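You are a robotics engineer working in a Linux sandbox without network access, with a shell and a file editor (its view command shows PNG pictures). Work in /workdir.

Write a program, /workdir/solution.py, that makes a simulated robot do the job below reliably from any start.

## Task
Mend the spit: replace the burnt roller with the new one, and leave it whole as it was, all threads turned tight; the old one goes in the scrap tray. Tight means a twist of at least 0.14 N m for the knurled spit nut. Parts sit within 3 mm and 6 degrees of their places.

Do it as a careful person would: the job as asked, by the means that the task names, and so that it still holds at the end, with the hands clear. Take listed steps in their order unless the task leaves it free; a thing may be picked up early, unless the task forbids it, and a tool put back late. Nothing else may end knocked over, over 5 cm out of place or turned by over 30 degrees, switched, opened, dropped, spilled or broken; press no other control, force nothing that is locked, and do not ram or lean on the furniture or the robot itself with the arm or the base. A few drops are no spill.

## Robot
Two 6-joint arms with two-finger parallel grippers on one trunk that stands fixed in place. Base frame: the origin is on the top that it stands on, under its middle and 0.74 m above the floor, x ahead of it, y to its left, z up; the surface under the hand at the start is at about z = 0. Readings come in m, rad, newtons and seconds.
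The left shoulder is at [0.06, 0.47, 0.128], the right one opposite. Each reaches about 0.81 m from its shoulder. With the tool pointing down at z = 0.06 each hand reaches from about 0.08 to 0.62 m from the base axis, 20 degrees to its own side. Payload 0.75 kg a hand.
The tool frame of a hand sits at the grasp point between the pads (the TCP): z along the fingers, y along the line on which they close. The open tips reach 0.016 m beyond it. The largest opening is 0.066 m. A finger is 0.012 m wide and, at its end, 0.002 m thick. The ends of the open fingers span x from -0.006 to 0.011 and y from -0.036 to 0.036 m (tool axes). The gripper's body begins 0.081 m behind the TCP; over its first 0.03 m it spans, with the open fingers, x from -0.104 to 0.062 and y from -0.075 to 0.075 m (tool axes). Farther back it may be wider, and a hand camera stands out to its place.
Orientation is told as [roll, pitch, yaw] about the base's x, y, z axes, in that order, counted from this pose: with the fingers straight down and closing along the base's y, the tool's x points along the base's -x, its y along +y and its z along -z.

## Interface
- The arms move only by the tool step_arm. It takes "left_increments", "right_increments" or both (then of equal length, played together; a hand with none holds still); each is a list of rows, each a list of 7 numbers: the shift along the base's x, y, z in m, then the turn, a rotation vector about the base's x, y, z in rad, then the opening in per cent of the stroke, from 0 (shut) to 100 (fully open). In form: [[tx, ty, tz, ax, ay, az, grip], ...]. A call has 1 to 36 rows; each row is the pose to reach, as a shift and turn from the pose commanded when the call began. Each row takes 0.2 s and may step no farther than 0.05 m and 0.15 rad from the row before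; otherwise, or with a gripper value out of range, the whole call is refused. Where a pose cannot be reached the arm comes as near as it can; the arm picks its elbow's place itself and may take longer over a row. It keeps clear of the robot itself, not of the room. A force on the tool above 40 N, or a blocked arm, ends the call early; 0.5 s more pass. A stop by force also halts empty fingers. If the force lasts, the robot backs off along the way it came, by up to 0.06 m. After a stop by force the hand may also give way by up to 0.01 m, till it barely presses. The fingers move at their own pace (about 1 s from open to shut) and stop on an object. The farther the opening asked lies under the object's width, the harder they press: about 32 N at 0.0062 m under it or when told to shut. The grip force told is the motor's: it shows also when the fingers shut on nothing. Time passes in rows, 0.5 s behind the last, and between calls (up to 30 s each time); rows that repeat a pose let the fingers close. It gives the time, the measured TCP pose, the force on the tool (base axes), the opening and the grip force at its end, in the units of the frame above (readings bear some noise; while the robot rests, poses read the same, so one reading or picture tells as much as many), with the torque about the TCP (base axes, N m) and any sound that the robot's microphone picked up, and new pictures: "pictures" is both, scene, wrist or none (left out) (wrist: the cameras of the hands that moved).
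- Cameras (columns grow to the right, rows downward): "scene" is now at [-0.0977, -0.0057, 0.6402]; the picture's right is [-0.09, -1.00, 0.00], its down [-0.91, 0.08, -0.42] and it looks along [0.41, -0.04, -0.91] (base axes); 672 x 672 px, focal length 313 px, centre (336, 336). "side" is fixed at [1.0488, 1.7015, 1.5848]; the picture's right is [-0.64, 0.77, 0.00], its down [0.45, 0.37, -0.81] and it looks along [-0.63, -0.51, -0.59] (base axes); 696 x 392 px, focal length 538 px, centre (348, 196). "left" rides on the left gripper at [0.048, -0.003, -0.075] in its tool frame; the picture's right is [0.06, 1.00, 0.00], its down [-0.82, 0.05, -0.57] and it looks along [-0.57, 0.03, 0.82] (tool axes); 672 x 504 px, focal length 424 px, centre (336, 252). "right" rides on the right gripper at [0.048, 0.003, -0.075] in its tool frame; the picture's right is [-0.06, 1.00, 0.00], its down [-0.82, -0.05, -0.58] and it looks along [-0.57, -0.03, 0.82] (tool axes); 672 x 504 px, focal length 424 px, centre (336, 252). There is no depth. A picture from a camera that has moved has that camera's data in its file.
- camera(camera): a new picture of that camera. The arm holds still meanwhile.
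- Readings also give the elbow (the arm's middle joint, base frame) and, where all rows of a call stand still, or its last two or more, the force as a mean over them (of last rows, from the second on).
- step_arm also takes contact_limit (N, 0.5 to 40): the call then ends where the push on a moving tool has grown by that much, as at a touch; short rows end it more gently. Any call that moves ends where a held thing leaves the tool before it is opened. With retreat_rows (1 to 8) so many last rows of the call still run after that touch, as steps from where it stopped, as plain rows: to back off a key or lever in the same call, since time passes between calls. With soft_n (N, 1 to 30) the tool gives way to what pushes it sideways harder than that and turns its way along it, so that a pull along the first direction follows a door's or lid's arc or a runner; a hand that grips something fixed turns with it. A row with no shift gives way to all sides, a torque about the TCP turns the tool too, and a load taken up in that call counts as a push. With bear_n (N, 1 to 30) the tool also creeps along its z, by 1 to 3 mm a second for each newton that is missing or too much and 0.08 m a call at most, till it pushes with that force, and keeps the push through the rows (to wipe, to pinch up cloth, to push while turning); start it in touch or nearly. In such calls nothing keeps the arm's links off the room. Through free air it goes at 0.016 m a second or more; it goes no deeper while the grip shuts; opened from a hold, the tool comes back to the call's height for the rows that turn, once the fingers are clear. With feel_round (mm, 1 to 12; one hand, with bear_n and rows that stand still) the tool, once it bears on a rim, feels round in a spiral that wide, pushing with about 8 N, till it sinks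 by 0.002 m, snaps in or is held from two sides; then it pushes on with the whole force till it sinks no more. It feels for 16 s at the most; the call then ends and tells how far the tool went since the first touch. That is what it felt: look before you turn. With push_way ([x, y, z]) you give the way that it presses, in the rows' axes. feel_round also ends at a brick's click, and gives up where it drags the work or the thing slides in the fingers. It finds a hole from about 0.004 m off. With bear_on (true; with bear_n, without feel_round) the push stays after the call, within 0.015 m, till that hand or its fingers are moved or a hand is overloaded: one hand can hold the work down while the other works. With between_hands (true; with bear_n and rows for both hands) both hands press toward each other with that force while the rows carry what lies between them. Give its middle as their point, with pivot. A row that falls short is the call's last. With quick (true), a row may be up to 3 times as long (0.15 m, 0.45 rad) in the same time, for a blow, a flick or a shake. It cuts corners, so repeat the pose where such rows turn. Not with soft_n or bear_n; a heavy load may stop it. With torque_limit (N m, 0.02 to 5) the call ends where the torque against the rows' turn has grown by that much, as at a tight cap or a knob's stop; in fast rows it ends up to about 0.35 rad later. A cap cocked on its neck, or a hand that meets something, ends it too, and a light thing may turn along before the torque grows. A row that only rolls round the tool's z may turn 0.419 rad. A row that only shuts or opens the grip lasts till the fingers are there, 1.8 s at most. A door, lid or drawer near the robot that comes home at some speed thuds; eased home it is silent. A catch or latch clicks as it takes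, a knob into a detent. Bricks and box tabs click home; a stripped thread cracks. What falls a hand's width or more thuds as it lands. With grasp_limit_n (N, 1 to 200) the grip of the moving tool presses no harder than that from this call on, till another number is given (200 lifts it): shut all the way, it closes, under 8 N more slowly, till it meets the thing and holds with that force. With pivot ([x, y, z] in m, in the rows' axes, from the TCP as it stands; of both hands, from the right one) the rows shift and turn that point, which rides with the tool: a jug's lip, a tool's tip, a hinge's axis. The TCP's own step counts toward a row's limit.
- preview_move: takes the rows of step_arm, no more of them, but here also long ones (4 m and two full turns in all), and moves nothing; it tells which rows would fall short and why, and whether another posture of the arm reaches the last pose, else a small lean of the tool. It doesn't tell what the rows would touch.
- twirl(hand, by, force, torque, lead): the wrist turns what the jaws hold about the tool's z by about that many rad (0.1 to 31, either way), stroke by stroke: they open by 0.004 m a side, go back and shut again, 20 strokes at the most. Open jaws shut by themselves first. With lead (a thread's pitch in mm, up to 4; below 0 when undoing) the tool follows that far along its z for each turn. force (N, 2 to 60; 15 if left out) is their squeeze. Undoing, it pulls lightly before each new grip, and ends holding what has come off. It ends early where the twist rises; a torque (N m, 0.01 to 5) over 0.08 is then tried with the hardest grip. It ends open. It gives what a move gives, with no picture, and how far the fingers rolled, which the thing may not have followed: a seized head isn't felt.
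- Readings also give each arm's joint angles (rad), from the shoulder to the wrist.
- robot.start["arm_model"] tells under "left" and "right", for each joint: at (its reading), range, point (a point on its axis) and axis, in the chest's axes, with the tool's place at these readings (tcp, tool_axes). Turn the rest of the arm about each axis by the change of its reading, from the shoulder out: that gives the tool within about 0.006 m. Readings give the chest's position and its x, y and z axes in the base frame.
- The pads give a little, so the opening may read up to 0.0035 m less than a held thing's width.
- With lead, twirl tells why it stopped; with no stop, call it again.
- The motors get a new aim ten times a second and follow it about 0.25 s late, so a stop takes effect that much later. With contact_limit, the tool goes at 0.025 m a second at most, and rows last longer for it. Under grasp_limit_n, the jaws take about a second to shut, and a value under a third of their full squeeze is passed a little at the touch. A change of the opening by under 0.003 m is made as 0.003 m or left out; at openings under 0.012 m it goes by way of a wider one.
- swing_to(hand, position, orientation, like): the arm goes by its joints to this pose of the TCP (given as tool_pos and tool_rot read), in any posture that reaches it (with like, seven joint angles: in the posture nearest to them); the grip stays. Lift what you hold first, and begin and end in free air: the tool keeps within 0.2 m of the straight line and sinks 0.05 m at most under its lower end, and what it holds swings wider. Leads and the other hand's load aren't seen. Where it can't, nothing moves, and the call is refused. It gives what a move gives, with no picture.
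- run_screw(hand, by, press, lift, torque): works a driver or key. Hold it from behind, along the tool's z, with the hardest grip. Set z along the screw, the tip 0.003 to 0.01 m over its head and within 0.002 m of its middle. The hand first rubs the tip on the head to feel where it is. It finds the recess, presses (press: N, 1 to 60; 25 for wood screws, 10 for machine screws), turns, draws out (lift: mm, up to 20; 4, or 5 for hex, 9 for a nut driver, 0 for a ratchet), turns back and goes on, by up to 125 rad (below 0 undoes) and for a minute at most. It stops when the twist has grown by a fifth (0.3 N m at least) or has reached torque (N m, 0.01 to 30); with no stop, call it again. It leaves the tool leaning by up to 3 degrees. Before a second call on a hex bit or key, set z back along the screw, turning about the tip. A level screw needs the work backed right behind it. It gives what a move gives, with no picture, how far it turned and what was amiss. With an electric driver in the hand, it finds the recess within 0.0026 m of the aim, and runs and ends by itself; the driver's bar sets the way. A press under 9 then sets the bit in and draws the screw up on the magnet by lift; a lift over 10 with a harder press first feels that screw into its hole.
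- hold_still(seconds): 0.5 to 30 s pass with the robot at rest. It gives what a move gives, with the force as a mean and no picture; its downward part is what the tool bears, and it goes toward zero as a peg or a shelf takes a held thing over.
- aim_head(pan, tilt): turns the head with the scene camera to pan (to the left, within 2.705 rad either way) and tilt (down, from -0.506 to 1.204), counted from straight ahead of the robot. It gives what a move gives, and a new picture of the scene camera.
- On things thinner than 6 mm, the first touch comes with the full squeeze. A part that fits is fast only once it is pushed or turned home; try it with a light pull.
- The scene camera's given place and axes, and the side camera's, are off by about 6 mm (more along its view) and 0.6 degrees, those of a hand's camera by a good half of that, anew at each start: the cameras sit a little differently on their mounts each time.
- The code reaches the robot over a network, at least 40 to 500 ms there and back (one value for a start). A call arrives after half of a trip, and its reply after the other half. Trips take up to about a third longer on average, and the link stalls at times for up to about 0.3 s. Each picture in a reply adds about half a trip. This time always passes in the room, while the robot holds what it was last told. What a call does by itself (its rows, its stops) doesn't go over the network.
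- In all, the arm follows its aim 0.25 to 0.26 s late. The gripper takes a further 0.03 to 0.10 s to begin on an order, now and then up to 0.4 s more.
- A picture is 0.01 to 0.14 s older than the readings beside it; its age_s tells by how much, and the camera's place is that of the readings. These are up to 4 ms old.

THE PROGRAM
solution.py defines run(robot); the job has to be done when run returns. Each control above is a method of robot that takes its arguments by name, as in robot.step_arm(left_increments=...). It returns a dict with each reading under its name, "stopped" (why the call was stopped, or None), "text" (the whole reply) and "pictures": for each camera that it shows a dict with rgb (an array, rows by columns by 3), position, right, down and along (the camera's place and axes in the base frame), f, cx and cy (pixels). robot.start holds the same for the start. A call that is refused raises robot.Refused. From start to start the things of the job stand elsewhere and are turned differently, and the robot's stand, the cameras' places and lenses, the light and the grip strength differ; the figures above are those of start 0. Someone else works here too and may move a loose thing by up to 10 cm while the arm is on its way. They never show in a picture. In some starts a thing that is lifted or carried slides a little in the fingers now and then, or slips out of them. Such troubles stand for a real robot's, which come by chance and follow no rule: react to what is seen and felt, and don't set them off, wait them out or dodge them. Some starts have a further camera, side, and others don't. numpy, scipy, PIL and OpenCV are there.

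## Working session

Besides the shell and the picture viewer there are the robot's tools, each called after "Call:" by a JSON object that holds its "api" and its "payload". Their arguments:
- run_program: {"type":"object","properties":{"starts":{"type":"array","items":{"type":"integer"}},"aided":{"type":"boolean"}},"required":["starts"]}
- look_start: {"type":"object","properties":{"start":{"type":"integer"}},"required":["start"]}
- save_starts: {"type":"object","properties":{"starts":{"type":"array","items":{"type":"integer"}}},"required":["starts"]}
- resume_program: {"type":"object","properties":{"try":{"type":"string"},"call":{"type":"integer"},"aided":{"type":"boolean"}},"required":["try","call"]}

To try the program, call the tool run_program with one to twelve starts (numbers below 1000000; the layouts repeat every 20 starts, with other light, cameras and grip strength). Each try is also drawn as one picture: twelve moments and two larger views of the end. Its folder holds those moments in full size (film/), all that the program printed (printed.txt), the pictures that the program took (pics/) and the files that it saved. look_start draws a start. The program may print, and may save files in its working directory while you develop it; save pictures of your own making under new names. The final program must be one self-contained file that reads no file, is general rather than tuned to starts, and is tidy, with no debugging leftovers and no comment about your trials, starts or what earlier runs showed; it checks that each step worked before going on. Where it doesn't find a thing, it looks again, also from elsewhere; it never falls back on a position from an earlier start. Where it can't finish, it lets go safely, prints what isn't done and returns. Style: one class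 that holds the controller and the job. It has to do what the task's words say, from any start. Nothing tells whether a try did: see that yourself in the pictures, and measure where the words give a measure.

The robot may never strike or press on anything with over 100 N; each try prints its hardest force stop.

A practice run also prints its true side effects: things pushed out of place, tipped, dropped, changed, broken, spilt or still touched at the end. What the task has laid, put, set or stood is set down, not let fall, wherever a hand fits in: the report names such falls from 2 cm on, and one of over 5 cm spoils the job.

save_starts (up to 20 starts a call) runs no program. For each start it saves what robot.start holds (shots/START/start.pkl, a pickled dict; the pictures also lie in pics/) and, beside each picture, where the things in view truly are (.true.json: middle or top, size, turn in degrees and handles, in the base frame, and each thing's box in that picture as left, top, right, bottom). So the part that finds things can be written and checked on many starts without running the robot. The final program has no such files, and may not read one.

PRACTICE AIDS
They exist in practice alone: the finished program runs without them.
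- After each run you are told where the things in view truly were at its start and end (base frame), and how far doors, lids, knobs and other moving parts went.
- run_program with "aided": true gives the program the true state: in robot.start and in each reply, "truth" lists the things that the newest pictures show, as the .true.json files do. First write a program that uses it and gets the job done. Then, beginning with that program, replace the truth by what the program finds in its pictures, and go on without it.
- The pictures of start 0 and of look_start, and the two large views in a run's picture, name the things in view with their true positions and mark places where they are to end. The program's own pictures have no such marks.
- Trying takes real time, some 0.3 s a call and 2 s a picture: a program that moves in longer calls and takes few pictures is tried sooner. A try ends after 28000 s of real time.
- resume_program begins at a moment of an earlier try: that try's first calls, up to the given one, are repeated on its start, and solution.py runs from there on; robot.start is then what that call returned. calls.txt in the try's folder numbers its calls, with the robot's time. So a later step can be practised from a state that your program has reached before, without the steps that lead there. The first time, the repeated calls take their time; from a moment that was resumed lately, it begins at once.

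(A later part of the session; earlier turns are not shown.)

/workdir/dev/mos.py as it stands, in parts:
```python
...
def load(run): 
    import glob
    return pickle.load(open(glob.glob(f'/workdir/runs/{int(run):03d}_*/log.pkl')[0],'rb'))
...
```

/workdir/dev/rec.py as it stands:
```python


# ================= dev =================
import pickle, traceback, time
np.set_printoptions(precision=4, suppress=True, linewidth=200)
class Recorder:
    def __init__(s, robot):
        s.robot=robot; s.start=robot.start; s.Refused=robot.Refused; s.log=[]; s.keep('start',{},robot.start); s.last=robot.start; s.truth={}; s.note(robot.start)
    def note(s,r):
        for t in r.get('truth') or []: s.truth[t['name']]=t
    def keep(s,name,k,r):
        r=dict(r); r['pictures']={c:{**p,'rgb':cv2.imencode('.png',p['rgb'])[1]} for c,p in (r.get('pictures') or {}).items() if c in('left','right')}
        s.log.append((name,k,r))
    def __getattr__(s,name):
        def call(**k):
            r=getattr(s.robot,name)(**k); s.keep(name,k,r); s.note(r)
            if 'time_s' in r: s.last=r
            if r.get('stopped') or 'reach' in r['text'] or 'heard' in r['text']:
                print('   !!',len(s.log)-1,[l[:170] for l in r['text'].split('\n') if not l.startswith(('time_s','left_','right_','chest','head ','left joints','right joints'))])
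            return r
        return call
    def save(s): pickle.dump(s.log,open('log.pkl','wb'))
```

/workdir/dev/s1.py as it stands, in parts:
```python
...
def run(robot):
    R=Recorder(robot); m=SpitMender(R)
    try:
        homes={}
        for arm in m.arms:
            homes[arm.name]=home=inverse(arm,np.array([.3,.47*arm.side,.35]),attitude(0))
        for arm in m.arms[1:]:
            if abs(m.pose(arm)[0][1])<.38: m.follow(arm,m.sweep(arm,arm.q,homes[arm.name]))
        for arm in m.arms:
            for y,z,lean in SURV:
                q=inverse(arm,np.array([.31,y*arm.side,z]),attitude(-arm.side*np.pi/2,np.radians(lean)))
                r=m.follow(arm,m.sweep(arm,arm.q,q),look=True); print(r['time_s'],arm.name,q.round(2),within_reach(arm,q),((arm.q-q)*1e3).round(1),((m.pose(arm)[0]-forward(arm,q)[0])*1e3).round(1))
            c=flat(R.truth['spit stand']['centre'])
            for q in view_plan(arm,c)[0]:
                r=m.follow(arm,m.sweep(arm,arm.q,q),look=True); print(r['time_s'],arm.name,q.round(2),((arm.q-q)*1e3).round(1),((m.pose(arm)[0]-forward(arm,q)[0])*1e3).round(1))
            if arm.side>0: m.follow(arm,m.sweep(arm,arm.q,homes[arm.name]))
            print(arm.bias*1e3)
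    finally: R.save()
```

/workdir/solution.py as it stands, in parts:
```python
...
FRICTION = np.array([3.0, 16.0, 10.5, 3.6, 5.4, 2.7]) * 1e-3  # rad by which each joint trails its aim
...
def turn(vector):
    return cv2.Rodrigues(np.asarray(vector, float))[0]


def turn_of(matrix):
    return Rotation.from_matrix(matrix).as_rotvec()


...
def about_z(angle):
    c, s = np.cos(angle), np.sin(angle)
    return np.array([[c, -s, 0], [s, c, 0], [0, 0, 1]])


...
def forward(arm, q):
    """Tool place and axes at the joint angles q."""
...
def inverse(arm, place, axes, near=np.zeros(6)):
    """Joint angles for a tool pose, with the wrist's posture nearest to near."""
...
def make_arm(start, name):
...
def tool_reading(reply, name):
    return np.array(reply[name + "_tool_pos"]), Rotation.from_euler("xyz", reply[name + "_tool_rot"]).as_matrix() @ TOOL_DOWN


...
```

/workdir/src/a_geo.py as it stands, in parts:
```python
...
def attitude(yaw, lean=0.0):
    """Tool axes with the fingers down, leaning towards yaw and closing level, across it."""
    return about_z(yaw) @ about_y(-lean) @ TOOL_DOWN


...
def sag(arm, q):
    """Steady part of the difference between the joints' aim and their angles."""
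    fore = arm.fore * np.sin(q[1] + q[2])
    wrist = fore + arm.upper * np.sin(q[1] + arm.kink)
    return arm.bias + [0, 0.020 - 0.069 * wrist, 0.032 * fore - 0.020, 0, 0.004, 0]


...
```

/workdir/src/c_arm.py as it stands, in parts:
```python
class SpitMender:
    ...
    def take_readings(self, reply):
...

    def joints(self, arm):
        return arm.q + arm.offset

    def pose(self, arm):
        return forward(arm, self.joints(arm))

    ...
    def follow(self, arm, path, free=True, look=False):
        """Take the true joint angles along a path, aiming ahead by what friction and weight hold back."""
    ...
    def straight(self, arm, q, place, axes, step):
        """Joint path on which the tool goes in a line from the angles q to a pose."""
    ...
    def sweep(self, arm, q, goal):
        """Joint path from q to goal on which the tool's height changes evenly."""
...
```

```bash
cd /workdir; cat > dev/lg.py <<'E'
import pickle,glob,cv2,numpy as np
def loadlog(path):
    L=pickle.load(open(path+'/log.pkl','rb'))
    for n,k,r in L:
        for p in r['pictures'].values(): p['rgb']=cv2.imdecode(p['rgb'],1)
    return L
E
cat > dev/t14.py <<'E'
import sys; sys.path.insert(0,'/workdir'); sys.path.insert(0,'/workdir/dev')
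from solution import *
import glob
D=[]
for path in sorted(glob.glob('/workdir/runs/018_*')):
    L=pickle.load(open(path+'/log.pkl','rb'))
    for h in ('left','right'):
        st=L[0][2]; st['pictures'][h]['rgb']=np.zeros((504,672,3)); arm=make_arm(st,h); aim=arm.aim; rows=[]
        def Q(r):
            ang=np.delete(r[h+'_joint angles'],2)*[-arm.side,1,1,-arm.side,1,-arm.side]; return inverse(arm,*tool_reading(r,h),ang)
        q0=Q(st)
        for n,k,r in L[1:]:
            if h+'_increments' not in k: continue
            x=k[h+'_increments'][-1]; aim=(aim[0]+x[:3],turn(x[3:6])@aim[1]); q=Q(r)
            rows.append((aim,q,np.sign(q-q0),np.abs(q-q0)>.03)); q0=q
        D.append((path[-3:],arm,rows,tool_reading(st,h)))
def res(x,out=False):
    R=[]
    for i,(nm,arm,rows,_) in enumerate(D):
        o=x[11+6*i:17+6*i]
        for aim,q,s,ok in rows:
            qc=inverse(arm,aim[0]+o[:3],aim[1]@turn(o[3:]),q)
            fore=arm.fore*np.sin(q[1]+q[2]); wr=fore+arm.upper*np.sin(q[1]+arm.kink); hand=(forward(arm,q)[1][:,2]@about_z(q[0])[:,0])*.1
            pred=x[:6]*s+[0,x[6]*(wr+hand)+x[9],x[7]*(fore+hand)+x[10],0,x[8]*hand,0]
            R.append((qc-q-pred)*ok*1e3)
    return np.array(R) if out else np.r_[np.ravel(R),x[11:]*30]
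s=least_squares(res,np.r_[FRICTION,np.zeros(5+6*len(D))],loss='soft_l1',f_scale=4,x_scale=1e-3,max_nfev=12)
print((s.x[:11]*1e3).round(1)); print(res(s.x,True).std(0))
for i,(nm,arm,rows,p) in enumerate(D): print(nm,arm.name,(s.x[11+6*i:17+6*i]*1e3).round(1),p[0])
E
time python dev/t14.py
```

```text
[  2.9  11.7   7.    4.    5.1   3.5  -5.4  -0.9  -0.5 -10.5  -3.8]
[2.9887 5.0427 6.3427 4.9978 4.9192 3.898 ]
100 left [-0.7  0.3  2.5  1.3 -4.2 -0.7] [0.3008 0.4699 0.3395]
100 right [-1.3 -0.9  3.2 -5.6 -7.2 -0.2] [ 0.2785 -0.3119  0.3439]
101 left [-0.8  0.8  3.5  5.8 -8.1  0.5] [0.2756 0.3159 0.344 ]
101 right [-0.8 -0.8  2.8  1.3 -7.4 -0.6] [ 0.3004 -0.4698  0.3264]
102 left [-0.6  1.4  2.3 -0.4 -5.1 -0.8] [0.3004 0.47   0.3406]
102 right [-0.7 -1.2  3.  -6.9 -7.7  1.3] [ 0.2854 -0.3063  0.3438]
103 left [-0.5  1.5  4.3 12.6 -5.5 -2. ] [0.2767 0.2218 0.3429]
103 right [-0.5 -0.5  2.  -4.2 -7.4  1.9] [ 0.3004 -0.4702  0.3264]
104 left [-0.7  3.1  7.3 11.4 -3.8 -0.9] [0.2552 0.1379 0.3428]
104 right [ -0.5  -3.3   7.4 -12.2  -5.8   1.6] [ 0.2696 -0.1076  0.3416]
105 left [ -1.4   2.2   6.3  12.5 -11.    0. ] [0.3036 0.1836 0.3429]
105 right [-0.1 -1.1  2.1 -2.4 -5.   1.8] [ 0.3008 -0.47    0.3263]
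106 left [-0.3  0.5  2.7  3.8 -7.8 -0.6] [0.2831 0.3927 0.3444]
106 right [-0.7 -1.6  2.6  0.4 -7.6  1.7] [ 0.3007 -0.47    0.3263]
107 left [-0.7  1.5  3.1  9.4 -5.7 -0.9] [0.292  0.2999 0.3432]
107 right [-0.9  0.1  2.5  0.3 -9.7  0.7] [ 0.3001 -0.47    0.3262]
108 left [ -1.9   0.5   3.1   0.5 -10.4   1.2] [0.3008 0.4702 0.3421]
108 right [-1.4 -0.9  4.4 -7.1 -9.1  1.2] [ 0.3068 -0.2853  0.3439]
109 left [-1.2  3.   7.4 14.2 -7.7 -0.7] [0.2633 0.123  0.3422]
109 right [  0.   -2.9   7.1 -13.5  -4.9   2.3] [ 0.2605 -0.127   0.3423]
110 left [-1.1 -0.2  1.9  3.  -9.2  0.8] [0.3005 0.4702 0.3407]
110 right [-1.2 -1.   3.2 -4.9 -8.7 -0.2] [ 0.2813 -0.3101  0.3439]
111 left [-1.2  4.3  6.5 12.9 -3.  -1.3] [0.2591 0.1307 0.3424]
111 right [ -0.4  -3.2   7.7 -14.3  -5.6   0.3] [ 0.2735 -0.0973  0.3419]
real	0m28.143s
user	0m29.477s
sys	0m0.092s
```

```bash
cd /workdir; cat > dev/t15.py <<'E'
import sys; sys.path.insert(0,'/workdir'); sys.path.insert(0,'/workdir/dev')
from solution import *
st=pickle.load(open('shots/7/start.pkl','rb')); arm=make_arm(st,'right')
DD=[pickle.load(open(f'runs/017_start{r}/lags.pkl','rb')) for r in ('7','27','47')]
def res(x,out=False):
    R=[]
    for i,D in enumerate(DD):
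        o=x[14+6*i:20+6*i]
        for qc,s,lag in D:
            q=qc-lag; p,A=forward(arm,qc); qc=inverse(arm,p+o[:3],A@turn(o[3:]),q)
            fore=arm.fore*np.sin(q[1]+q[2]); wr=fore+arm.upper*np.sin(q[1]+arm.kink)
            F=x[:6]+[0,x[6]*(wr-.4),x[7]*(fore-.25),0,0,0]
            pred=F*s+[0,x[8]*wr+x[9],x[10]*fore+x[11],x[12],x[13],0]
            a,b=forward(arm,qc-pred),forward(arm,q)
            R.append(np.r_[about_z(-q[0])@(a[0]-b[0]),about_z(-q[0])@turn_of(a[1]@b[1].T)*.2]*1e3)
    return np.array(R) if out else np.r_[np.ravel(R),(x[14:]-np.tile([-.0005,-.0005,.0025,0,-.0075,0],3))*np.tile([700]*3+[200]*3,3),x[12:14]*1000]
s=least_squares(res,np.r_[FRICTION,np.zeros(8+18)],loss='soft_l1',f_scale=2,x_scale=1e-3,max_nfev=12)
print((s.x[:14]*1e3).round(1)); print((s.x[14:].reshape(3,6)*1e3).round(1)); print(res(s.x,True).std(0))
E
time python dev/t15.py
```

```text
[  3.   15.8  10.2   3.4   5.    2.6   9.9  30.3 -48.4   0.1  16.3  -6.4   0.1  -0.2]
[[-2.  -0.1  2.1  1.6 -9.  -0.9]
 [-2.1 -0.1  1.9  1.  -8.9 -1.3]
 [-1.7 -0.2  2.   0.8 -9.  -0.3]]
[0.8163 0.7593 1.7936 0.4279 0.6754 0.4945]
real	0m6.087s
user	0m6.907s
sys	0m0.084s
```

```bash
cd /workdir; python - <<'E'
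s=open('src/a_geo.py').read()
s=s.replace('''    fore = arm.fore * np.sin(q[1] + q[2])
    wrist = fore + arm.upper * np.sin(q[1] + arm.kink)
    return arm.bias + [0, 0.020 - 0.069 * wrist, 0.032 * fore - 0.020, 0, 0.004, 0]
''','''    lever = arm.fore * np.sin(q[1] + q[2]) + arm.upper * np.sin(q[1] + arm.kink)
    return arm.bias + [0, -0.045 * lever, -0.003, 0, 0, 0]
''')
open('src/a_geo.py','w').write(s)
s=open('src/c_arm.py').read()
s=s.replace('''    def joints(self, arm):''','''    def anchor(self, arm):
        """Name the present pose as the aim, so that the aim is known from here on."""
        start = self.robot.start
        self.take_readings(self.robot.swing_to(hand=arm.name, position=start[arm.name + "_tool_pos"],
                                               orientation=start[arm.name + "_tool_rot"],
                                               like=start[arm.name + "_joint angles"]))

    def joints(self, arm):''')
open('src/c_arm.py','w').write(s)
s=open('dev/s1.py').read()
s=s.replace("        homes={}\n","        homes={}\n        for arm in m.arms: m.anchor(arm); print(R.last['time_s'],(arm.q*1).round(2),(m.pose(arm)[0]-arm.aim[0])*1e3)\n")
s=s.replace("    finally: R.save()","""        rng=np.random.default_rng(1)
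        for base in ([.25,-.08,.29],[.3,-.25,.29]):
            A=attitude(1.0,.15); m.follow(arm,m.sweep(arm,arm.q,inverse(arm,np.array(base),A)))
            for i in range(4):
                t=np.array(base)+rng.uniform(-.025,.025,3)*[1,1,.5]; m.follow(arm,m.straight(arm,arm.q,t,A,.02)); e=[(m.pose(arm)[0]-t)*1e3]
                for j in range(2): m.follow(arm,[inverse(arm,t,A,arm.q)]); e.append((m.pose(arm)[0]-t)*1e3)
                print(np.round(e,1).tolist())
        print(arm.bias*1e3)
    finally: R.save()""")
open('dev/s1.py','w').write(s)
s=open('dev/rec.py').read()
s+='''
import builtins
_dbg=open('dbg.txt','w') if __name__!='solution' or 1 else None
def print(*a,**k): builtins.print(*a,file=_dbg,flush=True)
'''
s=s.replace("_dbg=open('dbg.txt','w') if __name__!='solution' or 1 else None\ndef print(*a,**k): builtins.print(*a,file=_dbg,flush=True)","import os\ndef print(*a,**k):\n    if os.environ.get('OFFLINE'): return builtins.print(*a,**k)\n    with open('dbg.txt','a') as f: builtins.print(*a,file=f)")
open('dev/rec.py','w').write(s)
E
cat src/a_geo.py src/b_vis.py src/c_arm.py dev/rec.py dev/s1.py > solution.py; python -c "import solution"
```

```text
(no output)
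```

Call:
{"api": "run_program", "payload": {"starts": [112,113,114,115,116,117,118,119], "aided": true}}

```text
start 112: the program ran to its end; ended at 65 s after 44 calls; force stops 0; side effects: none; picture: runs/019_start112/film.png
truly, at the start (base frame, m): spit stand middle [0.159, -0.063, 0.03], turned 50.0 degrees; spit spindle middle [0.159, -0.063, 0.121], turned 50.0 degrees; large roller middle [0.159, -0.063, 0.109], turned 50.0 degrees; new roller middle [0.138, 0.273, 0.026], turned 26.0 degrees; small roller middle [0.159, -0.063, 0.173], turned 50.0 degrees; end disc middle [0.159, -0.063, 0.193], turned 50.0 degrees; knurled spit nut middle [0.159, -0.063, 0.205], turned 50.0 degrees; spit end cap middle [0.159, -0.063, 0.225], turned 50.0 degrees; burnt roller middle [0.159, -0.063, 0.141], turned 50.0 degrees; cone spit scrap top [0.319, 0.181, 0.004], turned 55.0 degrees; roller board middle [0.157, 0.245, 0.01], turned 76.0 degrees; scrap tray middle [0.319, 0.181, 0.018], turned 55.0 degrees
truly, at the end (base frame, m): spit stand middle [0.159, -0.063, 0.03], turned 50.0 degrees; spit spindle middle [0.159, -0.063, 0.121], turned 50.0 degrees; large roller middle [0.159, -0.063, 0.109], turned 50.0 degrees; new roller middle [0.138, 0.273, 0.026], turned 26.0 degrees; small roller middle [0.159, -0.063, 0.173], turned 50.0 degrees; end disc middle [0.159, -0.063, 0.193], turned 50.0 degrees; knurled spit nut middle [0.159, -0.063, 0.205], turned 50.0 degrees; spit end cap middle [0.159, -0.063, 0.225], turned 50.0 degrees; burnt roller middle [0.159, -0.063, 0.141], turned 50.0 degrees; cone spit scrap top [0.319, 0.181, 0.004], turned 55.0 degrees; roller board middle [0.157, 0.245, 0.01], turned 76.0 degrees;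 scrap tray middle [0.319, 0.181, 0.018], turned 55.0 degrees

start 113: the program ran to its end; ended at 57 s after 43 calls; force stops 0; side effects: none; picture: runs/019_start113/film.png
truly, at the start (base frame, m): spit stand middle [0.208, 0.05, 0.03], turned 59.0 degrees; spit spindle middle [0.208, 0.05, 0.121], turned 59.0 degrees; large roller middle [0.208, 0.05, 0.109], turned 59.0 degrees; new roller middle [0.236, 0.26, 0.026], turned 129.0 degrees; small roller middle [0.208, 0.05, 0.173], turned 59.0 degrees; end disc middle [0.208, 0.05, 0.193], turned 59.0 degrees; knurled spit nut middle [0.208, 0.05, 0.205], turned 59.0 degrees; spit end cap middle [0.208, 0.05, 0.225], turned 59.0 degrees; burnt roller middle [0.208, 0.05, 0.141], turned 59.0 degrees; cone spit scrap top [0.386, 0.248, 0.004], turned 37.0 degrees; scrap tray middle [0.386, 0.248, 0.018], turned 37.0 degrees; roller board middle [0.233, 0.304, 0.01], turned 34.0 degrees
truly, at the end (base frame, m): spit stand middle [0.208, 0.05, 0.03], turned 59.0 degrees; spit spindle middle [0.208, 0.05, 0.121], turned 59.0 degrees; large roller middle [0.208, 0.05, 0.109], turned 59.0 degrees; new roller middle [0.236, 0.26, 0.026], turned 129.0 degrees; small roller middle [0.208, 0.05, 0.173], turned 59.0 degrees; end disc middle [0.208, 0.05, 0.193], turned 59.0 degrees; knurled spit nut middle [0.208, 0.05, 0.205], turned 59.0 degrees; spit end cap middle [0.208, 0.05, 0.225], turned 59.0 degrees; burnt roller middle [0.208, 0.05, 0.141], turned 59.0 degrees; cone spit scrap top [0.386, 0.248, 0.004], turned 37.0 degrees; roller board middle [0.233, 0.304, 0.01], turned 34.0 degrees; scrap tray middle [0.386, 0.248, 0.018], turned 37.0 degrees

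start 114: the program ran to its end; ended at 59 s after 44 calls; force stops 0; side effects: none; picture: runs/019_start114/film.png
truly, at the start (base frame, m): spit stand middle [0.143, -0.1, 0.03], turned 77.0 degrees; spit spindle middle [0.143, -0.1, 0.121], turned 77.0 degrees; large roller middle [0.143, -0.1, 0.109], turned 77.0 degrees; new roller middle [0.077, 0.22, 0.023], turned 27.0 degrees; small roller middle [0.143, -0.1, 0.173], turned 77.0 degrees; end disc middle [0.143, -0.1, 0.193], turned 77.0 degrees; knurled spit nut middle [0.143, -0.1, 0.205], turned 77.0 degrees; spit end cap middle [0.143, -0.1, 0.225], turned 77.0 degrees; burnt roller middle [0.143, -0.1, 0.141], turned 77.0 degrees; cone spit scrap top [0.23, 0.087, 0.004], turned 50.0 degrees
truly, at the end (base frame, m): spit stand middle [0.143, -0.1, 0.03], turned 77.0 degrees; spit spindle middle [0.143, -0.1, 0.121], turned 77.0 degrees; large roller middle [0.143, -0.1, 0.109], turned 77.0 degrees; new roller middle [0.077, 0.22, 0.023], turned 27.0 degrees; small roller middle [0.143, -0.1, 0.173], turned 77.0 degrees; end disc middle [0.143, -0.1, 0.193], turned 77.0 degrees; knurled spit nut middle [0.143, -0.1, 0.205], turned 77.0 degrees; spit end cap middle [0.143, -0.1, 0.225], turned 77.0 degrees; burnt roller middle [0.143, -0.1, 0.141], turned 77.0 degrees; cone spit scrap top [0.23, 0.087, 0.004], turned 50.0 degrees

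start 115: the program ran to its end; ended at 71 s after 43 calls; force stops 0; side effects: none; picture: runs/019_start115/film.png
truly, at the start (base frame, m): spit stand middle [0.141, 0.115, 0.03], turned 36.0 degrees; spit spindle middle [0.141, 0.115, 0.121], turned 36.0 degrees; large roller middle [0.141, 0.115, 0.109], turned 36.0 degrees; new roller middle [0.262, 0.34, 0.026], turned -122.0 degrees; small roller middle [0.141, 0.115, 0.173], turned 36.0 degrees; end disc middle [0.141, 0.115, 0.193], turned 36.0 degrees; knurled spit nut middle [0.141, 0.115, 0.205], turned 36.0 degrees; spit end cap middle [0.141, 0.115, 0.225], turned 36.0 degrees; burnt roller middle [0.141, 0.115, 0.141], turned 36.0 degrees; cone spit scrap top [0.388, 0.24, 0.004], turned 41.0 degrees; roller board middle [0.271, 0.311, 0.01], turned 47.0 degrees; scrap tray middle [0.388, 0.24, 0.018], turned 41.0 degrees
truly, at the end (base frame, m): spit stand middle [0.141, 0.115, 0.03], turned 36.0 degrees; spit spindle middle [0.141, 0.115, 0.121], turned 36.0 degrees; large roller middle [0.141, 0.115, 0.109], turned 36.0 degrees; new roller middle [0.262, 0.34, 0.026], turned -122.0 degrees; small roller middle [0.141, 0.115, 0.173], turned 36.0 degrees; end disc middle [0.141, 0.115, 0.193], turned 36.0 degrees; knurled spit nut middle [0.141, 0.115, 0.205], turned 36.0 degrees; spit end cap middle [0.141, 0.115, 0.225], turned 36.0 degrees; burnt roller middle [0.141, 0.115, 0.141], turned 36.0 degrees; cone spit scrap top [0.388, 0.24, 0.004], turned 41.0 degrees; roller board middle [0.271, 0.311, 0.01], turned 47.0 degrees; scrap tray middle [0.388, 0.24, 0.018], turned 41.0 degrees

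start 116: the program ran to its end; ended at 56 s after 43 calls; force stops 0; side effects: none; picture: runs/019_start116/film.png
truly, at the start (base frame, m): spit stand middle [0.168, 0.129, 0.03], turned 82.0 degrees; spit spindle middle [0.168, 0.129, 0.121], turned 82.0 degrees; large roller middle [0.168, 0.129, 0.109], turned 82.0 degrees; new roller middle [0.301, 0.305, 0.023], turned 63.0 degrees; small roller middle [0.168, 0.129, 0.173], turned 82.0 degrees; end disc middle [0.168, 0.129, 0.193], turned 82.0 degrees; knurled spit nut middle [0.168, 0.129, 0.205], turned 82.0 degrees; spit end cap middle [0.168, 0.129, 0.225], turned 82.0 degrees; burnt roller middle [0.168, 0.129, 0.141], turned 82.0 degrees; cone spit scrap top [0.402, 0.255, 0.004], turned 51.0 degrees; roller board middle [0.256, 0.35, 0.01], turned 60.0 degrees; scrap tray middle [0.402, 0.255, 0.018], turned 51.0 degrees
truly, at the end (base frame, m): spit stand middle [0.168, 0.129, 0.03], turned 82.0 degrees; spit spindle middle [0.168, 0.129, 0.121], turned 82.0 degrees; large roller middle [0.168, 0.129, 0.109], turned 82.0 degrees; new roller middle [0.301, 0.305, 0.023], turned 63.0 degrees; small roller middle [0.168, 0.129, 0.173], turned 82.0 degrees; end disc middle [0.168, 0.129, 0.193], turned 82.0 degrees; knurled spit nut middle [0.168, 0.129, 0.205], turned 82.0 degrees; spit end cap middle [0.168, 0.129, 0.225], turned 82.0 degrees; burnt roller middle [0.168, 0.129, 0.141], turned 82.0 degrees; cone spit scrap top [0.402, 0.255, 0.004], turned 51.0 degrees; roller board middle [0.256, 0.35, 0.01], turned 60.0 degrees; scrap tray middle [0.402, 0.255, 0.018], turned 51.0 degrees

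start 117: the program ran to its end; ended at 68 s after 44 calls; force stops 0; side effects: none; picture: runs/019_start117/film.png
truly, at the start (base frame, m): spit stand middle [0.157, -0.075, 0.03], turned 121.0 degrees; spit spindle middle [0.157, -0.075, 0.121], turned 121.0 degrees; large roller middle [0.157, -0.075, 0.109], turned 121.0 degrees; new roller middle [0.154, 0.255, 0.026], turned 74.0 degrees; small roller middle [0.157, -0.075, 0.173], turned 121.0 degrees; end disc middle [0.157, -0.075, 0.193], turned 121.0 degrees; knurled spit nut middle [0.157, -0.075, 0.205], turned 121.0 degrees; spit end cap middle [0.157, -0.075, 0.225], turned 121.0 degrees; burnt roller middle [0.157, -0.075, 0.141], turned 121.0 degrees; cone spit scrap top [0.318, 0.177, 0.004], turned 45.0 degrees; roller board middle [0.186, 0.232, 0.01], turned 51.0 degrees; scrap tray middle [0.318, 0.177, 0.018], turned 45.0 degrees
truly, at the end (base frame, m): spit stand middle [0.157, -0.075, 0.03], turned 121.0 degrees; spit spindle middle [0.157, -0.075, 0.121], turned 121.0 degrees; large roller middle [0.157, -0.075, 0.109], turned 121.0 degrees; new roller middle [0.154, 0.255, 0.026], turned 74.0 degrees; small roller middle [0.157, -0.075, 0.173], turned 121.0 degrees; end disc middle [0.157, -0.075, 0.193], turned 121.0 degrees; knurled spit nut middle [0.157, -0.075, 0.205], turned 121.0 degrees; spit end cap middle [0.157, -0.075, 0.225], turned 121.0 degrees; burnt roller middle [0.157, -0.075, 0.141], turned 121.0 degrees; cone spit scrap top [0.318, 0.177, 0.004], turned 45.0 degrees; roller board middle [0.186, 0.232, 0.01], turned 51.0 degrees

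start 118: the program ran to its end; ended at 64 s after 43 calls; force stops 0; side effects: none; picture: runs/019_start118/film.png
truly, at the start (base frame, m): spit stand middle [0.127, -0.126, 0.03], turned 52.0 degrees; spit spindle middle [0.127, -0.126, 0.121], turned 52.0 degrees; large roller middle [0.127, -0.126, 0.109], turned 52.0 degrees; new roller middle [0.085, 0.115, 0.026], turned 161.0 degrees; small roller middle [0.127, -0.126, 0.173], turned 52.0 degrees; end disc middle [0.128, -0.126, 0.193], turned 52.0 degrees; knurled spit nut middle [0.128, -0.126, 0.205], turned 52.0 degrees; spit end cap middle [0.128, -0.126, 0.225], turned 52.0 degrees; burnt roller middle [0.127, -0.126, 0.141], turned 52.0 degrees; cone spit scrap top [0.271, 0.122, 0.004], turned 63.0 degrees
truly, at the end (base frame, m): spit stand middle [0.127, -0.126, 0.03], turned 52.0 degrees; spit spindle middle [0.127, -0.126, 0.121], turned 52.0 degrees; large roller middle [0.127, -0.126, 0.109], turned 52.0 degrees; new roller middle [0.085, 0.115, 0.026], turned 161.0 degrees; small roller middle [0.127, -0.126, 0.173], turned 52.0 degrees; end disc middle [0.128, -0.126, 0.193], turned 52.0 degrees; knurled spit nut middle [0.128, -0.126, 0.205], turned 52.0 degrees; spit end cap middle [0.128, -0.126, 0.225], turned 52.0 degrees; burnt roller middle [0.127, -0.126, 0.141], turned 52.0 degrees; cone spit scrap top [0.271, 0.122, 0.004], turned 63.0 degrees

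start 119: the program ran to its end; ended at 57 s after 43 calls; force stops 0; side effects: none; picture: runs/019_start119/film.png
truly, at the start (base frame, m): spit stand middle [0.197, 0.024, 0.03], turned 52.0 degrees; spit spindle middle [0.197, 0.024, 0.121], turned 52.0 degrees; large roller middle [0.197, 0.024, 0.109], turned 52.0 degrees; new roller middle [0.162, 0.308, 0.026], turned -72.0 degrees; small roller middle [0.197, 0.024, 0.173], turned 52.0 degrees; end disc middle [0.197, 0.024, 0.193], turned 52.0 degrees; knurled spit nut middle [0.197, 0.024, 0.205], turned 52.0 degrees; spit end cap middle [0.197, 0.024, 0.225], turned 52.0 degrees; burnt roller middle [0.197, 0.024, 0.141], turned 52.0 degrees; cone spit scrap top [0.32, 0.191, 0.004], turned 41.0 degrees; scrap tray middle [0.32, 0.191, 0.018], turned 41.0 degrees; roller board middle [0.177, 0.248, 0.01], turned 59.0 degrees
truly, at the end (base frame, m): spit stand middle [0.197, 0.024, 0.03], turned 52.0 degrees; spit spindle middle [0.197, 0.024, 0.121], turned 52.0 degrees; large roller middle [0.197, 0.024, 0.109], turned 52.0 degrees; new roller middle [0.162, 0.308, 0.026], turned -72.0 degrees; small roller middle [0.197, 0.024, 0.173], turned 52.0 degrees; end disc middle [0.197, 0.024, 0.193], turned 52.0 degrees; knurled spit nut middle [0.197, 0.024, 0.205], turned 52.0 degrees; spit end cap middle [0.197, 0.024, 0.225], turned 52.0 degrees; burnt roller middle [0.197, 0.024, 0.141], turned 52.0 degrees; cone spit scrap top [0.32, 0.191, 0.004], turned 41.0 degrees; roller board middle [0.177, 0.248, 0.01], turned 59.0 degrees; scrap tray middle [0.32, 0.191, 0.018], turned 41.0 degrees
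```

```bash
cd /workdir; cat runs/019_start112/dbg.txt; for i in 113 114 115 119; do tail -9 runs/019_start$i/dbg.txt; done
```

```text
0.9 [-0.   -0.32  1.53  0.    1.94  0.  ] [-0.1  0.  -0.1]
1.8 [1.04 0.21 0.91 0.   2.04 1.04] [ 0.4  1.  -1.2]
6.6 left [-0.6  -0.12  1.33  0.3   2.1   1.1 ] True [ 8.  -0.1  0.4 -1.9 -1.8  1.1] [ 1.   1.6 -0.2]
8.2 left [-0.65 -0.05  1.18  0.    2.02  0.92] True [ 5.2  1.5  0.1 -1.3 -0.   7.8] [ 1.1  0.9 -0.5]
9.7 left [-0.66 -0.01  1.07 -0.31  1.83  0.79] True [-2.6  4.4 -4.7  0.2  4.2 -5.9] [-0.2 -0.9 -0.4]
12.2 left [-1.24  0.13  0.89 -0.27  2.07 -0.38] [-10.6 -10.9  15.5   9.8  -4.   -2. ] [-3.   1.9 -0.5]
14.5 left [-1.31 -0.41  1.64 -0.08  1.47 -0.03] [-3.2 -2.2  2.3  1.6  4.1 -1.2] [-1.   1.2 -0.5]
16.9 left [-1.31  0.28  0.94  0.18  1.57  1.78] [ 3.3  2.1  1.2 -0.8  3.  -2.2] [ 1.3  0.7 -1.7]
19.3 left [-0.78 -0.27  1.62 -0.5   1.33  2.03] [-3.2  3.9 -1.8  6.6 -4.8 -2.5] [ 1.3 -1.1 -0.9]
[ 4.383   3.6354 -2.6313 -3.0734 -0.8266  3.9173]
24.2 right [ 0.6  -0.12  1.33 -0.3   2.1  -1.1 ] True [ 0.8 10.3 -6.4  1.6  6.2  2.4] [ 1.   1.5 -1.1]
25.8 right [ 0.65 -0.05  1.18  0.    2.02 -0.92] True [-2.8  2.8 -2.9  2.7  3.3 -1.9] [ 0.4 -0.2 -0.1]
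27.4 right [ 0.66 -0.01  1.07  0.31  1.83 -0.79] True [ 0.2  6.  -4.8  2.4  4.1 -3.4] [ 0.4  0.9 -0.8]
30.2 right [1.23 0.02 1.02 0.23 2.09 0.64] [ 0.4  5.8 -6.7 -5.   0.7 -1.1] [ 1.3  1.4 -0.3]
32.6 right [ 1.29 -0.47  1.69 -0.08  1.65 -0.49] [ -0.6 -17.   17.1  -2.5  -4.7   3.8] [-0.5 -4.1 -1.2]
35.2 right [ 0.61 -0.43  1.74  0.31  1.41 -2.13] [-12.9   5.4   9.    4.   -0.8 -14.3] [ 2.7 -1.9 -4.6]
37.3 right [ 0.03 -0.46  1.6   0.63  1.78 -2.49] [  7.5 -12.3  -0.2  -7.2  -4.2   1.5] [-2.9  0.5  2.2]
[-1.9406 -0.0197 -2.8087  1.4214  1.8818 -0.4759]
[[-1.4, -2.0, -2.0], [-0.4, -0.7, -1.4], [1.2, 1.0, -0.1]]
[[-2.2, -0.4, -2.9], [0.3, -0.8, -2.0], [-0.2, 0.6, -0.2]]
[[0.4, -2.3, 0.1], [0.5, -0.6, 0.7], [-0.2, 0.2, 0.8]]
[[2.4, -0.1, 0.2], [0.4, -0.1, -0.6], [-0.3, -0.1, 3.9]]
[[0.4, -1.4, -1.9], [-0.2, 0.2, -0.7], [-1.9, 0.2, 1.9]]
[[0.8, 0.3, 2.0], [1.0, -0.4, 0.3], [0.0, 0.7, 0.6]]
[[2.3, 0.8, 0.8], [0.2, 2.5, 0.5], [0.5, -0.2, 0.2]]
[[0.8, 2.0, -0.9], [0.4, 0.4, 0.1], [-0.7, -1.3, -0.4]]
[ 2.4349 -0.328   0.2728 -1.2543 -3.6118  2.8457]
[[1.6, -0.9, 1.6], [-0.8, -0.4, -1.9], [1.0, 0.3, 0.9]]
[[-0.4, 2.4, -4.2], [0.5, 0.6, -3.2], [-0.3, 0.8, -3.3]]
[[-1.0, 0.6, -1.7], [-1.6, -0.5, 1.0], [1.3, -0.7, 0.3]]
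[[-0.3, -0.2, -2.9], [-1.0, 0.2, -2.6], [-1.6, 0.3, 1.4]]
[[1.2, -2.7, 1.5], [0.3, 0.3, -0.2], [0.3, -0.0, 0.3]]
[[1.4, 0.1, -1.0], [0.8, -0.4, -0.8], [0.0, 0.9, 0.2]]
[[0.2, -0.9, 0.9], [-0.2, 1.3, -0.4], [-0.4, -0.3, -1.9]]
[[-1.1, -0.1, -0.2], [0.4, 1.3, 1.0], [-0.8, 0.3, -0.9]]
[ 3.2124 -2.7899 -1.0973  0.2779 -1.0033  1.2205]
[[0.8, 0.3, -0.9], [-0.1, 1.2, -2.8], [0.1, 1.9, -3.9]]
[[1.3, 3.8, -3.4], [0.7, -0.4, -3.2], [-0.5, 1.5, -0.2]]
[[0.9, -0.9, 0.9], [0.0, -0.1, 0.9], [-0.6, -1.3, -4.0]]
[[-0.1, -0.1, -1.5], [0.3, -0.4, -0.5], [-1.1, 0.6, 0.1]]
[[-0.5, -1.0, 0.0], [0.6, 0.7, -0.2], [0.0, -0.1, 0.6]]
[[-1.9, -0.7, 0.0], [-0.6, -1.0, -0.5], [0.5, -0.1, -0.3]]
[[0.3, -0.2, 0.5], [0.1, 0.9, -0.8], [0.2, 0.1, -1.4]]
[[-0.0, 0.1, -1.1], [0.4, 0.6, -0.8], [0.4, -1.7, 1.2]]
[-0.651   0.9588 -4.6828  1.958  -1.7623 -2.2259]
[[0.5, -0.9, -0.9], [-1.1, 1.9, -0.1], [0.4, 0.8, -1.7]]
[[-0.9, 2.2, -2.8], [-0.4, 0.1, -1.9], [0.4, 0.3, 0.5]]
[[0.0, -0.1, 0.5], [0.1, 0.6, -2.8], [-0.4, -0.4, 0.4]]
[[-0.4, 0.9, -4.6], [-1.7, 0.5, -1.6], [-0.7, -0.2, -1.1]]
[[-0.8, -1.0, -1.0], [0.9, 1.8, 1.5], [-0.5, -1.0, 1.4]]
[[-1.2, -1.3, 2.0], [-0.2, -0.5, -0.4], [1.5, -0.6, -1.0]]
[[-0.4, -3.0, 2.1], [0.6, 0.6, 0.5], [-1.1, -1.2, -0.7]]
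[[0.4, -1.2, -1.7], [-0.2, 1.1, 1.5], [-0.0, 0.4, 0.2]]
[-0.7944  4.1437 -4.6913  2.9335  1.2371 -1.408 ]
[[-0.8, 0.1, -0.2], [-0.2, 0.7, 0.5], [1.0, 1.3, -3.4]]
[[-0.9, 0.6, -2.0], [0.1, -0.4, 2.0], [0.9, 0.3, -1.7]]
[[0.5, -0.9, 1.2], [0.2, 0.7, -1.4], [0.1, -0.9, -1.7]]
[[0.7, 1.3, -0.1], [-0.6, -0.3, 0.0], [-0.4, 1.1, -1.7]]
[[0.7, -1.4, -1.1], [-0.1, 0.2, 0.0], [0.1, -0.2, 0.2]]
[[-0.8, 0.4, 0.5], [0.5, -0.0, -1.2], [0.0, -0.5, 1.7]]
[[0.7, -0.5, 1.7], [-0.7, -0.0, -2.5], [1.6, 0.1, 2.0]]
[[0.2, 0.0, -0.4], [0.3, 0.9, 0.4], [-0.6, 0.4, -0.2]]
[-0.863  -0.5292 -3.3622  3.332  -0.4148 -2.0623]
```

```bash
cd /workdir && ls && ls src dev runs && cat src/a_geo.py
```

```text
dev
pics
runs
shots
solution.py
src
start0
v
dev:
base.py
e1.py
e10.py
e11.py
e12.py
e13.py
e14.py
e15.py
e2.py
e3.py
e4.py
e5.py
e6.py
e7.py
e8.py
e9.py
f5.pkl
kin.py
lg.py
m7.py
mk.sh
mos.py
ov.py
rec.py
s1.py
servo.py
shapes.py
t1.py
t10.py
t11.py
t12.py
t13.py
t14.py
t15.py
t2.py
t3.py
t4.py
t5.py
t6.py
t7.py
t8.py
t9.py
true.py
vis.py

runs:
002_start0
003_start0
004_start0
005_start7
006_start7
007_start7
008_start7
009_start7
010_start7
011_start7
012_start1
012_start21
012_start27
012_start3
012_start5
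012_start7
013_start7
014_start7
015_start7
016_start7
017_start27
017_start47
017_start7
018_start100
018_start101
018_start102
018_start103
018_start104
018_start105
018_start106
018_start107
018_start108
018_start109
018_start110
018_start111
019_start112
019_start113
019_start114
019_start115
019_start116
019_start117
019_start118
019_start119

src:
a_geo.py
b_vis.py
c_arm.py
"""Mend the cone spit: swap its burnt roller for the new one and put it together again."""
from types import SimpleNamespace as Record

import cv2
import numpy as np
from scipy import ndimage
from scipy.optimize import least_squares
from scipy.spatial.transform import Rotation

UP = np.array([0.0, 0.0, 1.0])
TOOL_DOWN = np.diag([-1.0, 1.0, -1.0])
STROKE = 0.066
PAD = np.array([0.0035, 0.0, 0.0])  # middle of the pads in tool axes
FRICTION = np.array([3.0, 16.0, 10.5, 3.6, 5.4, 2.7]) * 1e-3  # rad by which each joint trails its aim
WAIST_IN, WAIST_OUT = np.radians(76.0), np.radians(60.0)


# ---------------------------------------------------------------- geometry

def turn(vector):
    return cv2.Rodrigues(np.asarray(vector, float))[0]


def turn_of(matrix):
    return Rotation.from_matrix(matrix).as_rotvec()


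def about_y(angle):
    c, s = np.cos(angle), np.sin(angle)
    return np.array([[c, 0, s], [0, 1, 0], [-s, 0, c]])


def about_z(angle):
    c, s = np.cos(angle), np.sin(angle)
    return np.array([[c, -s, 0], [s, c, 0], [0, 0, 1]])


def wrap(angle, period=2 * np.pi):
    return (angle + period / 2) % period - period / 2


def norm(vector):
    return np.linalg.norm(vector, axis=-1)


def unit(vector):
    return vector / np.maximum(norm(vector)[..., None], 1e-12)


def bearing(vector):
    return np.arctan2(vector[1], vector[0])


def flat(point):
    return np.array([point[0], point[1], 0.0])


def attitude(yaw, lean=0.0):
    """Tool axes with the fingers down, leaning towards yaw and closing level, across it."""
    return about_z(yaw) @ about_y(-lean) @ TOOL_DOWN


def forward(arm, q):
    """Tool place and axes at the joint angles q."""
    waist = about_z(q[0])
    fore = waist @ about_y(q[1] + q[2])
    axes = fore @ about_z(q[3]) @ about_y(q[4]) @ about_z(q[5])
    upper = waist @ about_y(q[1] + arm.kink)
    return arm.shoulder + arm.upper * upper[:, 2] + arm.fore * fore[:, 2] + arm.hand * axes[:, 2], axes


def inverse(arm, place, axes, near=np.zeros(6)):
    """Joint angles for a tool pose, with the wrist's posture nearest to near."""
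    wrist = place - arm.hand * axes[:, 2] - arm.shoulder
    span = min(norm(wrist), arm.upper + arm.fore - 1e-9)
    slope = np.arctan2(np.hypot(wrist[0], wrist[1]), wrist[2])
    upper = slope - np.arccos(np.clip((span**2 + arm.upper**2 - arm.fore**2) / (2 * span * arm.upper), -1, 1))
    fore = slope + np.arccos(np.clip((span**2 + arm.fore**2 - arm.upper**2) / (2 * span * arm.fore), -1, 1))
    waist = bearing(wrist)
    rest = (about_z(waist) @ about_y(fore)).T @ axes
    twist = near[3] + wrap(bearing(rest[:, 2]) - near[3], np.pi)
    rest = about_z(-twist) @ rest
    roll = near[5] + wrap(np.arctan2(rest[1, 0], rest[1, 1]) - near[5])
    return np.array([waist, upper - arm.kink, fore - upper + arm.kink, twist, np.arctan2(rest[0, 2], rest[2, 2]), roll])


def sag(arm, q):
    """Steady part of the difference between the joints' aim and their angles."""
    lever = arm.fore * np.sin(q[1] + q[2]) + arm.upper * np.sin(q[1] + arm.kink)
    return arm.bias + [0, -0.045 * lever, -0.003, 0, 0, 0]


def within_reach(arm, q):
    reading = q - arm.offset
    return (-WAIST_IN < arm.side * reading[0] < WAIST_OUT and -1.0 < reading[1] < 1.15 and 0.68 < reading[2] < 2.7
            and abs(reading[3]) < 1.3 and 0.25 < abs(reading[4]) and -1.7 < reading[4] < 2.14 and abs(reading[5]) < 2.95)


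def make_arm(start, name):
    model, chest = start["arm_model"][name], np.array(start["chest position"])
    point, at = np.array(model["point"]), model["at"]
    upper = point[3] - point[1]
    along = upper @ np.cross(model["axis"][1], UP)
    arm = Record(name=name, side=1 if name == "left" else -1, shoulder=point[1] + chest, upper=norm(upper),
                 fore=norm(point[5] - point[3]), hand=norm(model["tcp"] - point[5]),
                 kink=np.arctan2(along, upper[2]) - at[1], bias=np.zeros(6), offset=np.zeros(6), mount=np.zeros(6),
                 grip=100.0, held=None)
    place, axes = tool_reading(start, name)
    picture = start["pictures"][name]
    eye_axes = Rotation.from_matrix(np.array([picture["right"], picture["down"], picture["along"]]).T).as_matrix()
    arm.eye, arm.eye_axes, arm.aim = (picture["position"] - place) @ axes, axes.T @ eye_axes, (place, axes)
    arm.focal, arm.centre, arm.size = picture["f"], np.array([picture["cx"], picture["cy"]]) - 0.5, picture["rgb"].shape[:2]
    return arm


def tool_reading(reply, name):
    return np.array(reply[name + "_tool_pos"]), Rotation.from_euler("xyz", reply[name + "_tool_rot"]).as_matrix() @ TOOL_DOWN
```

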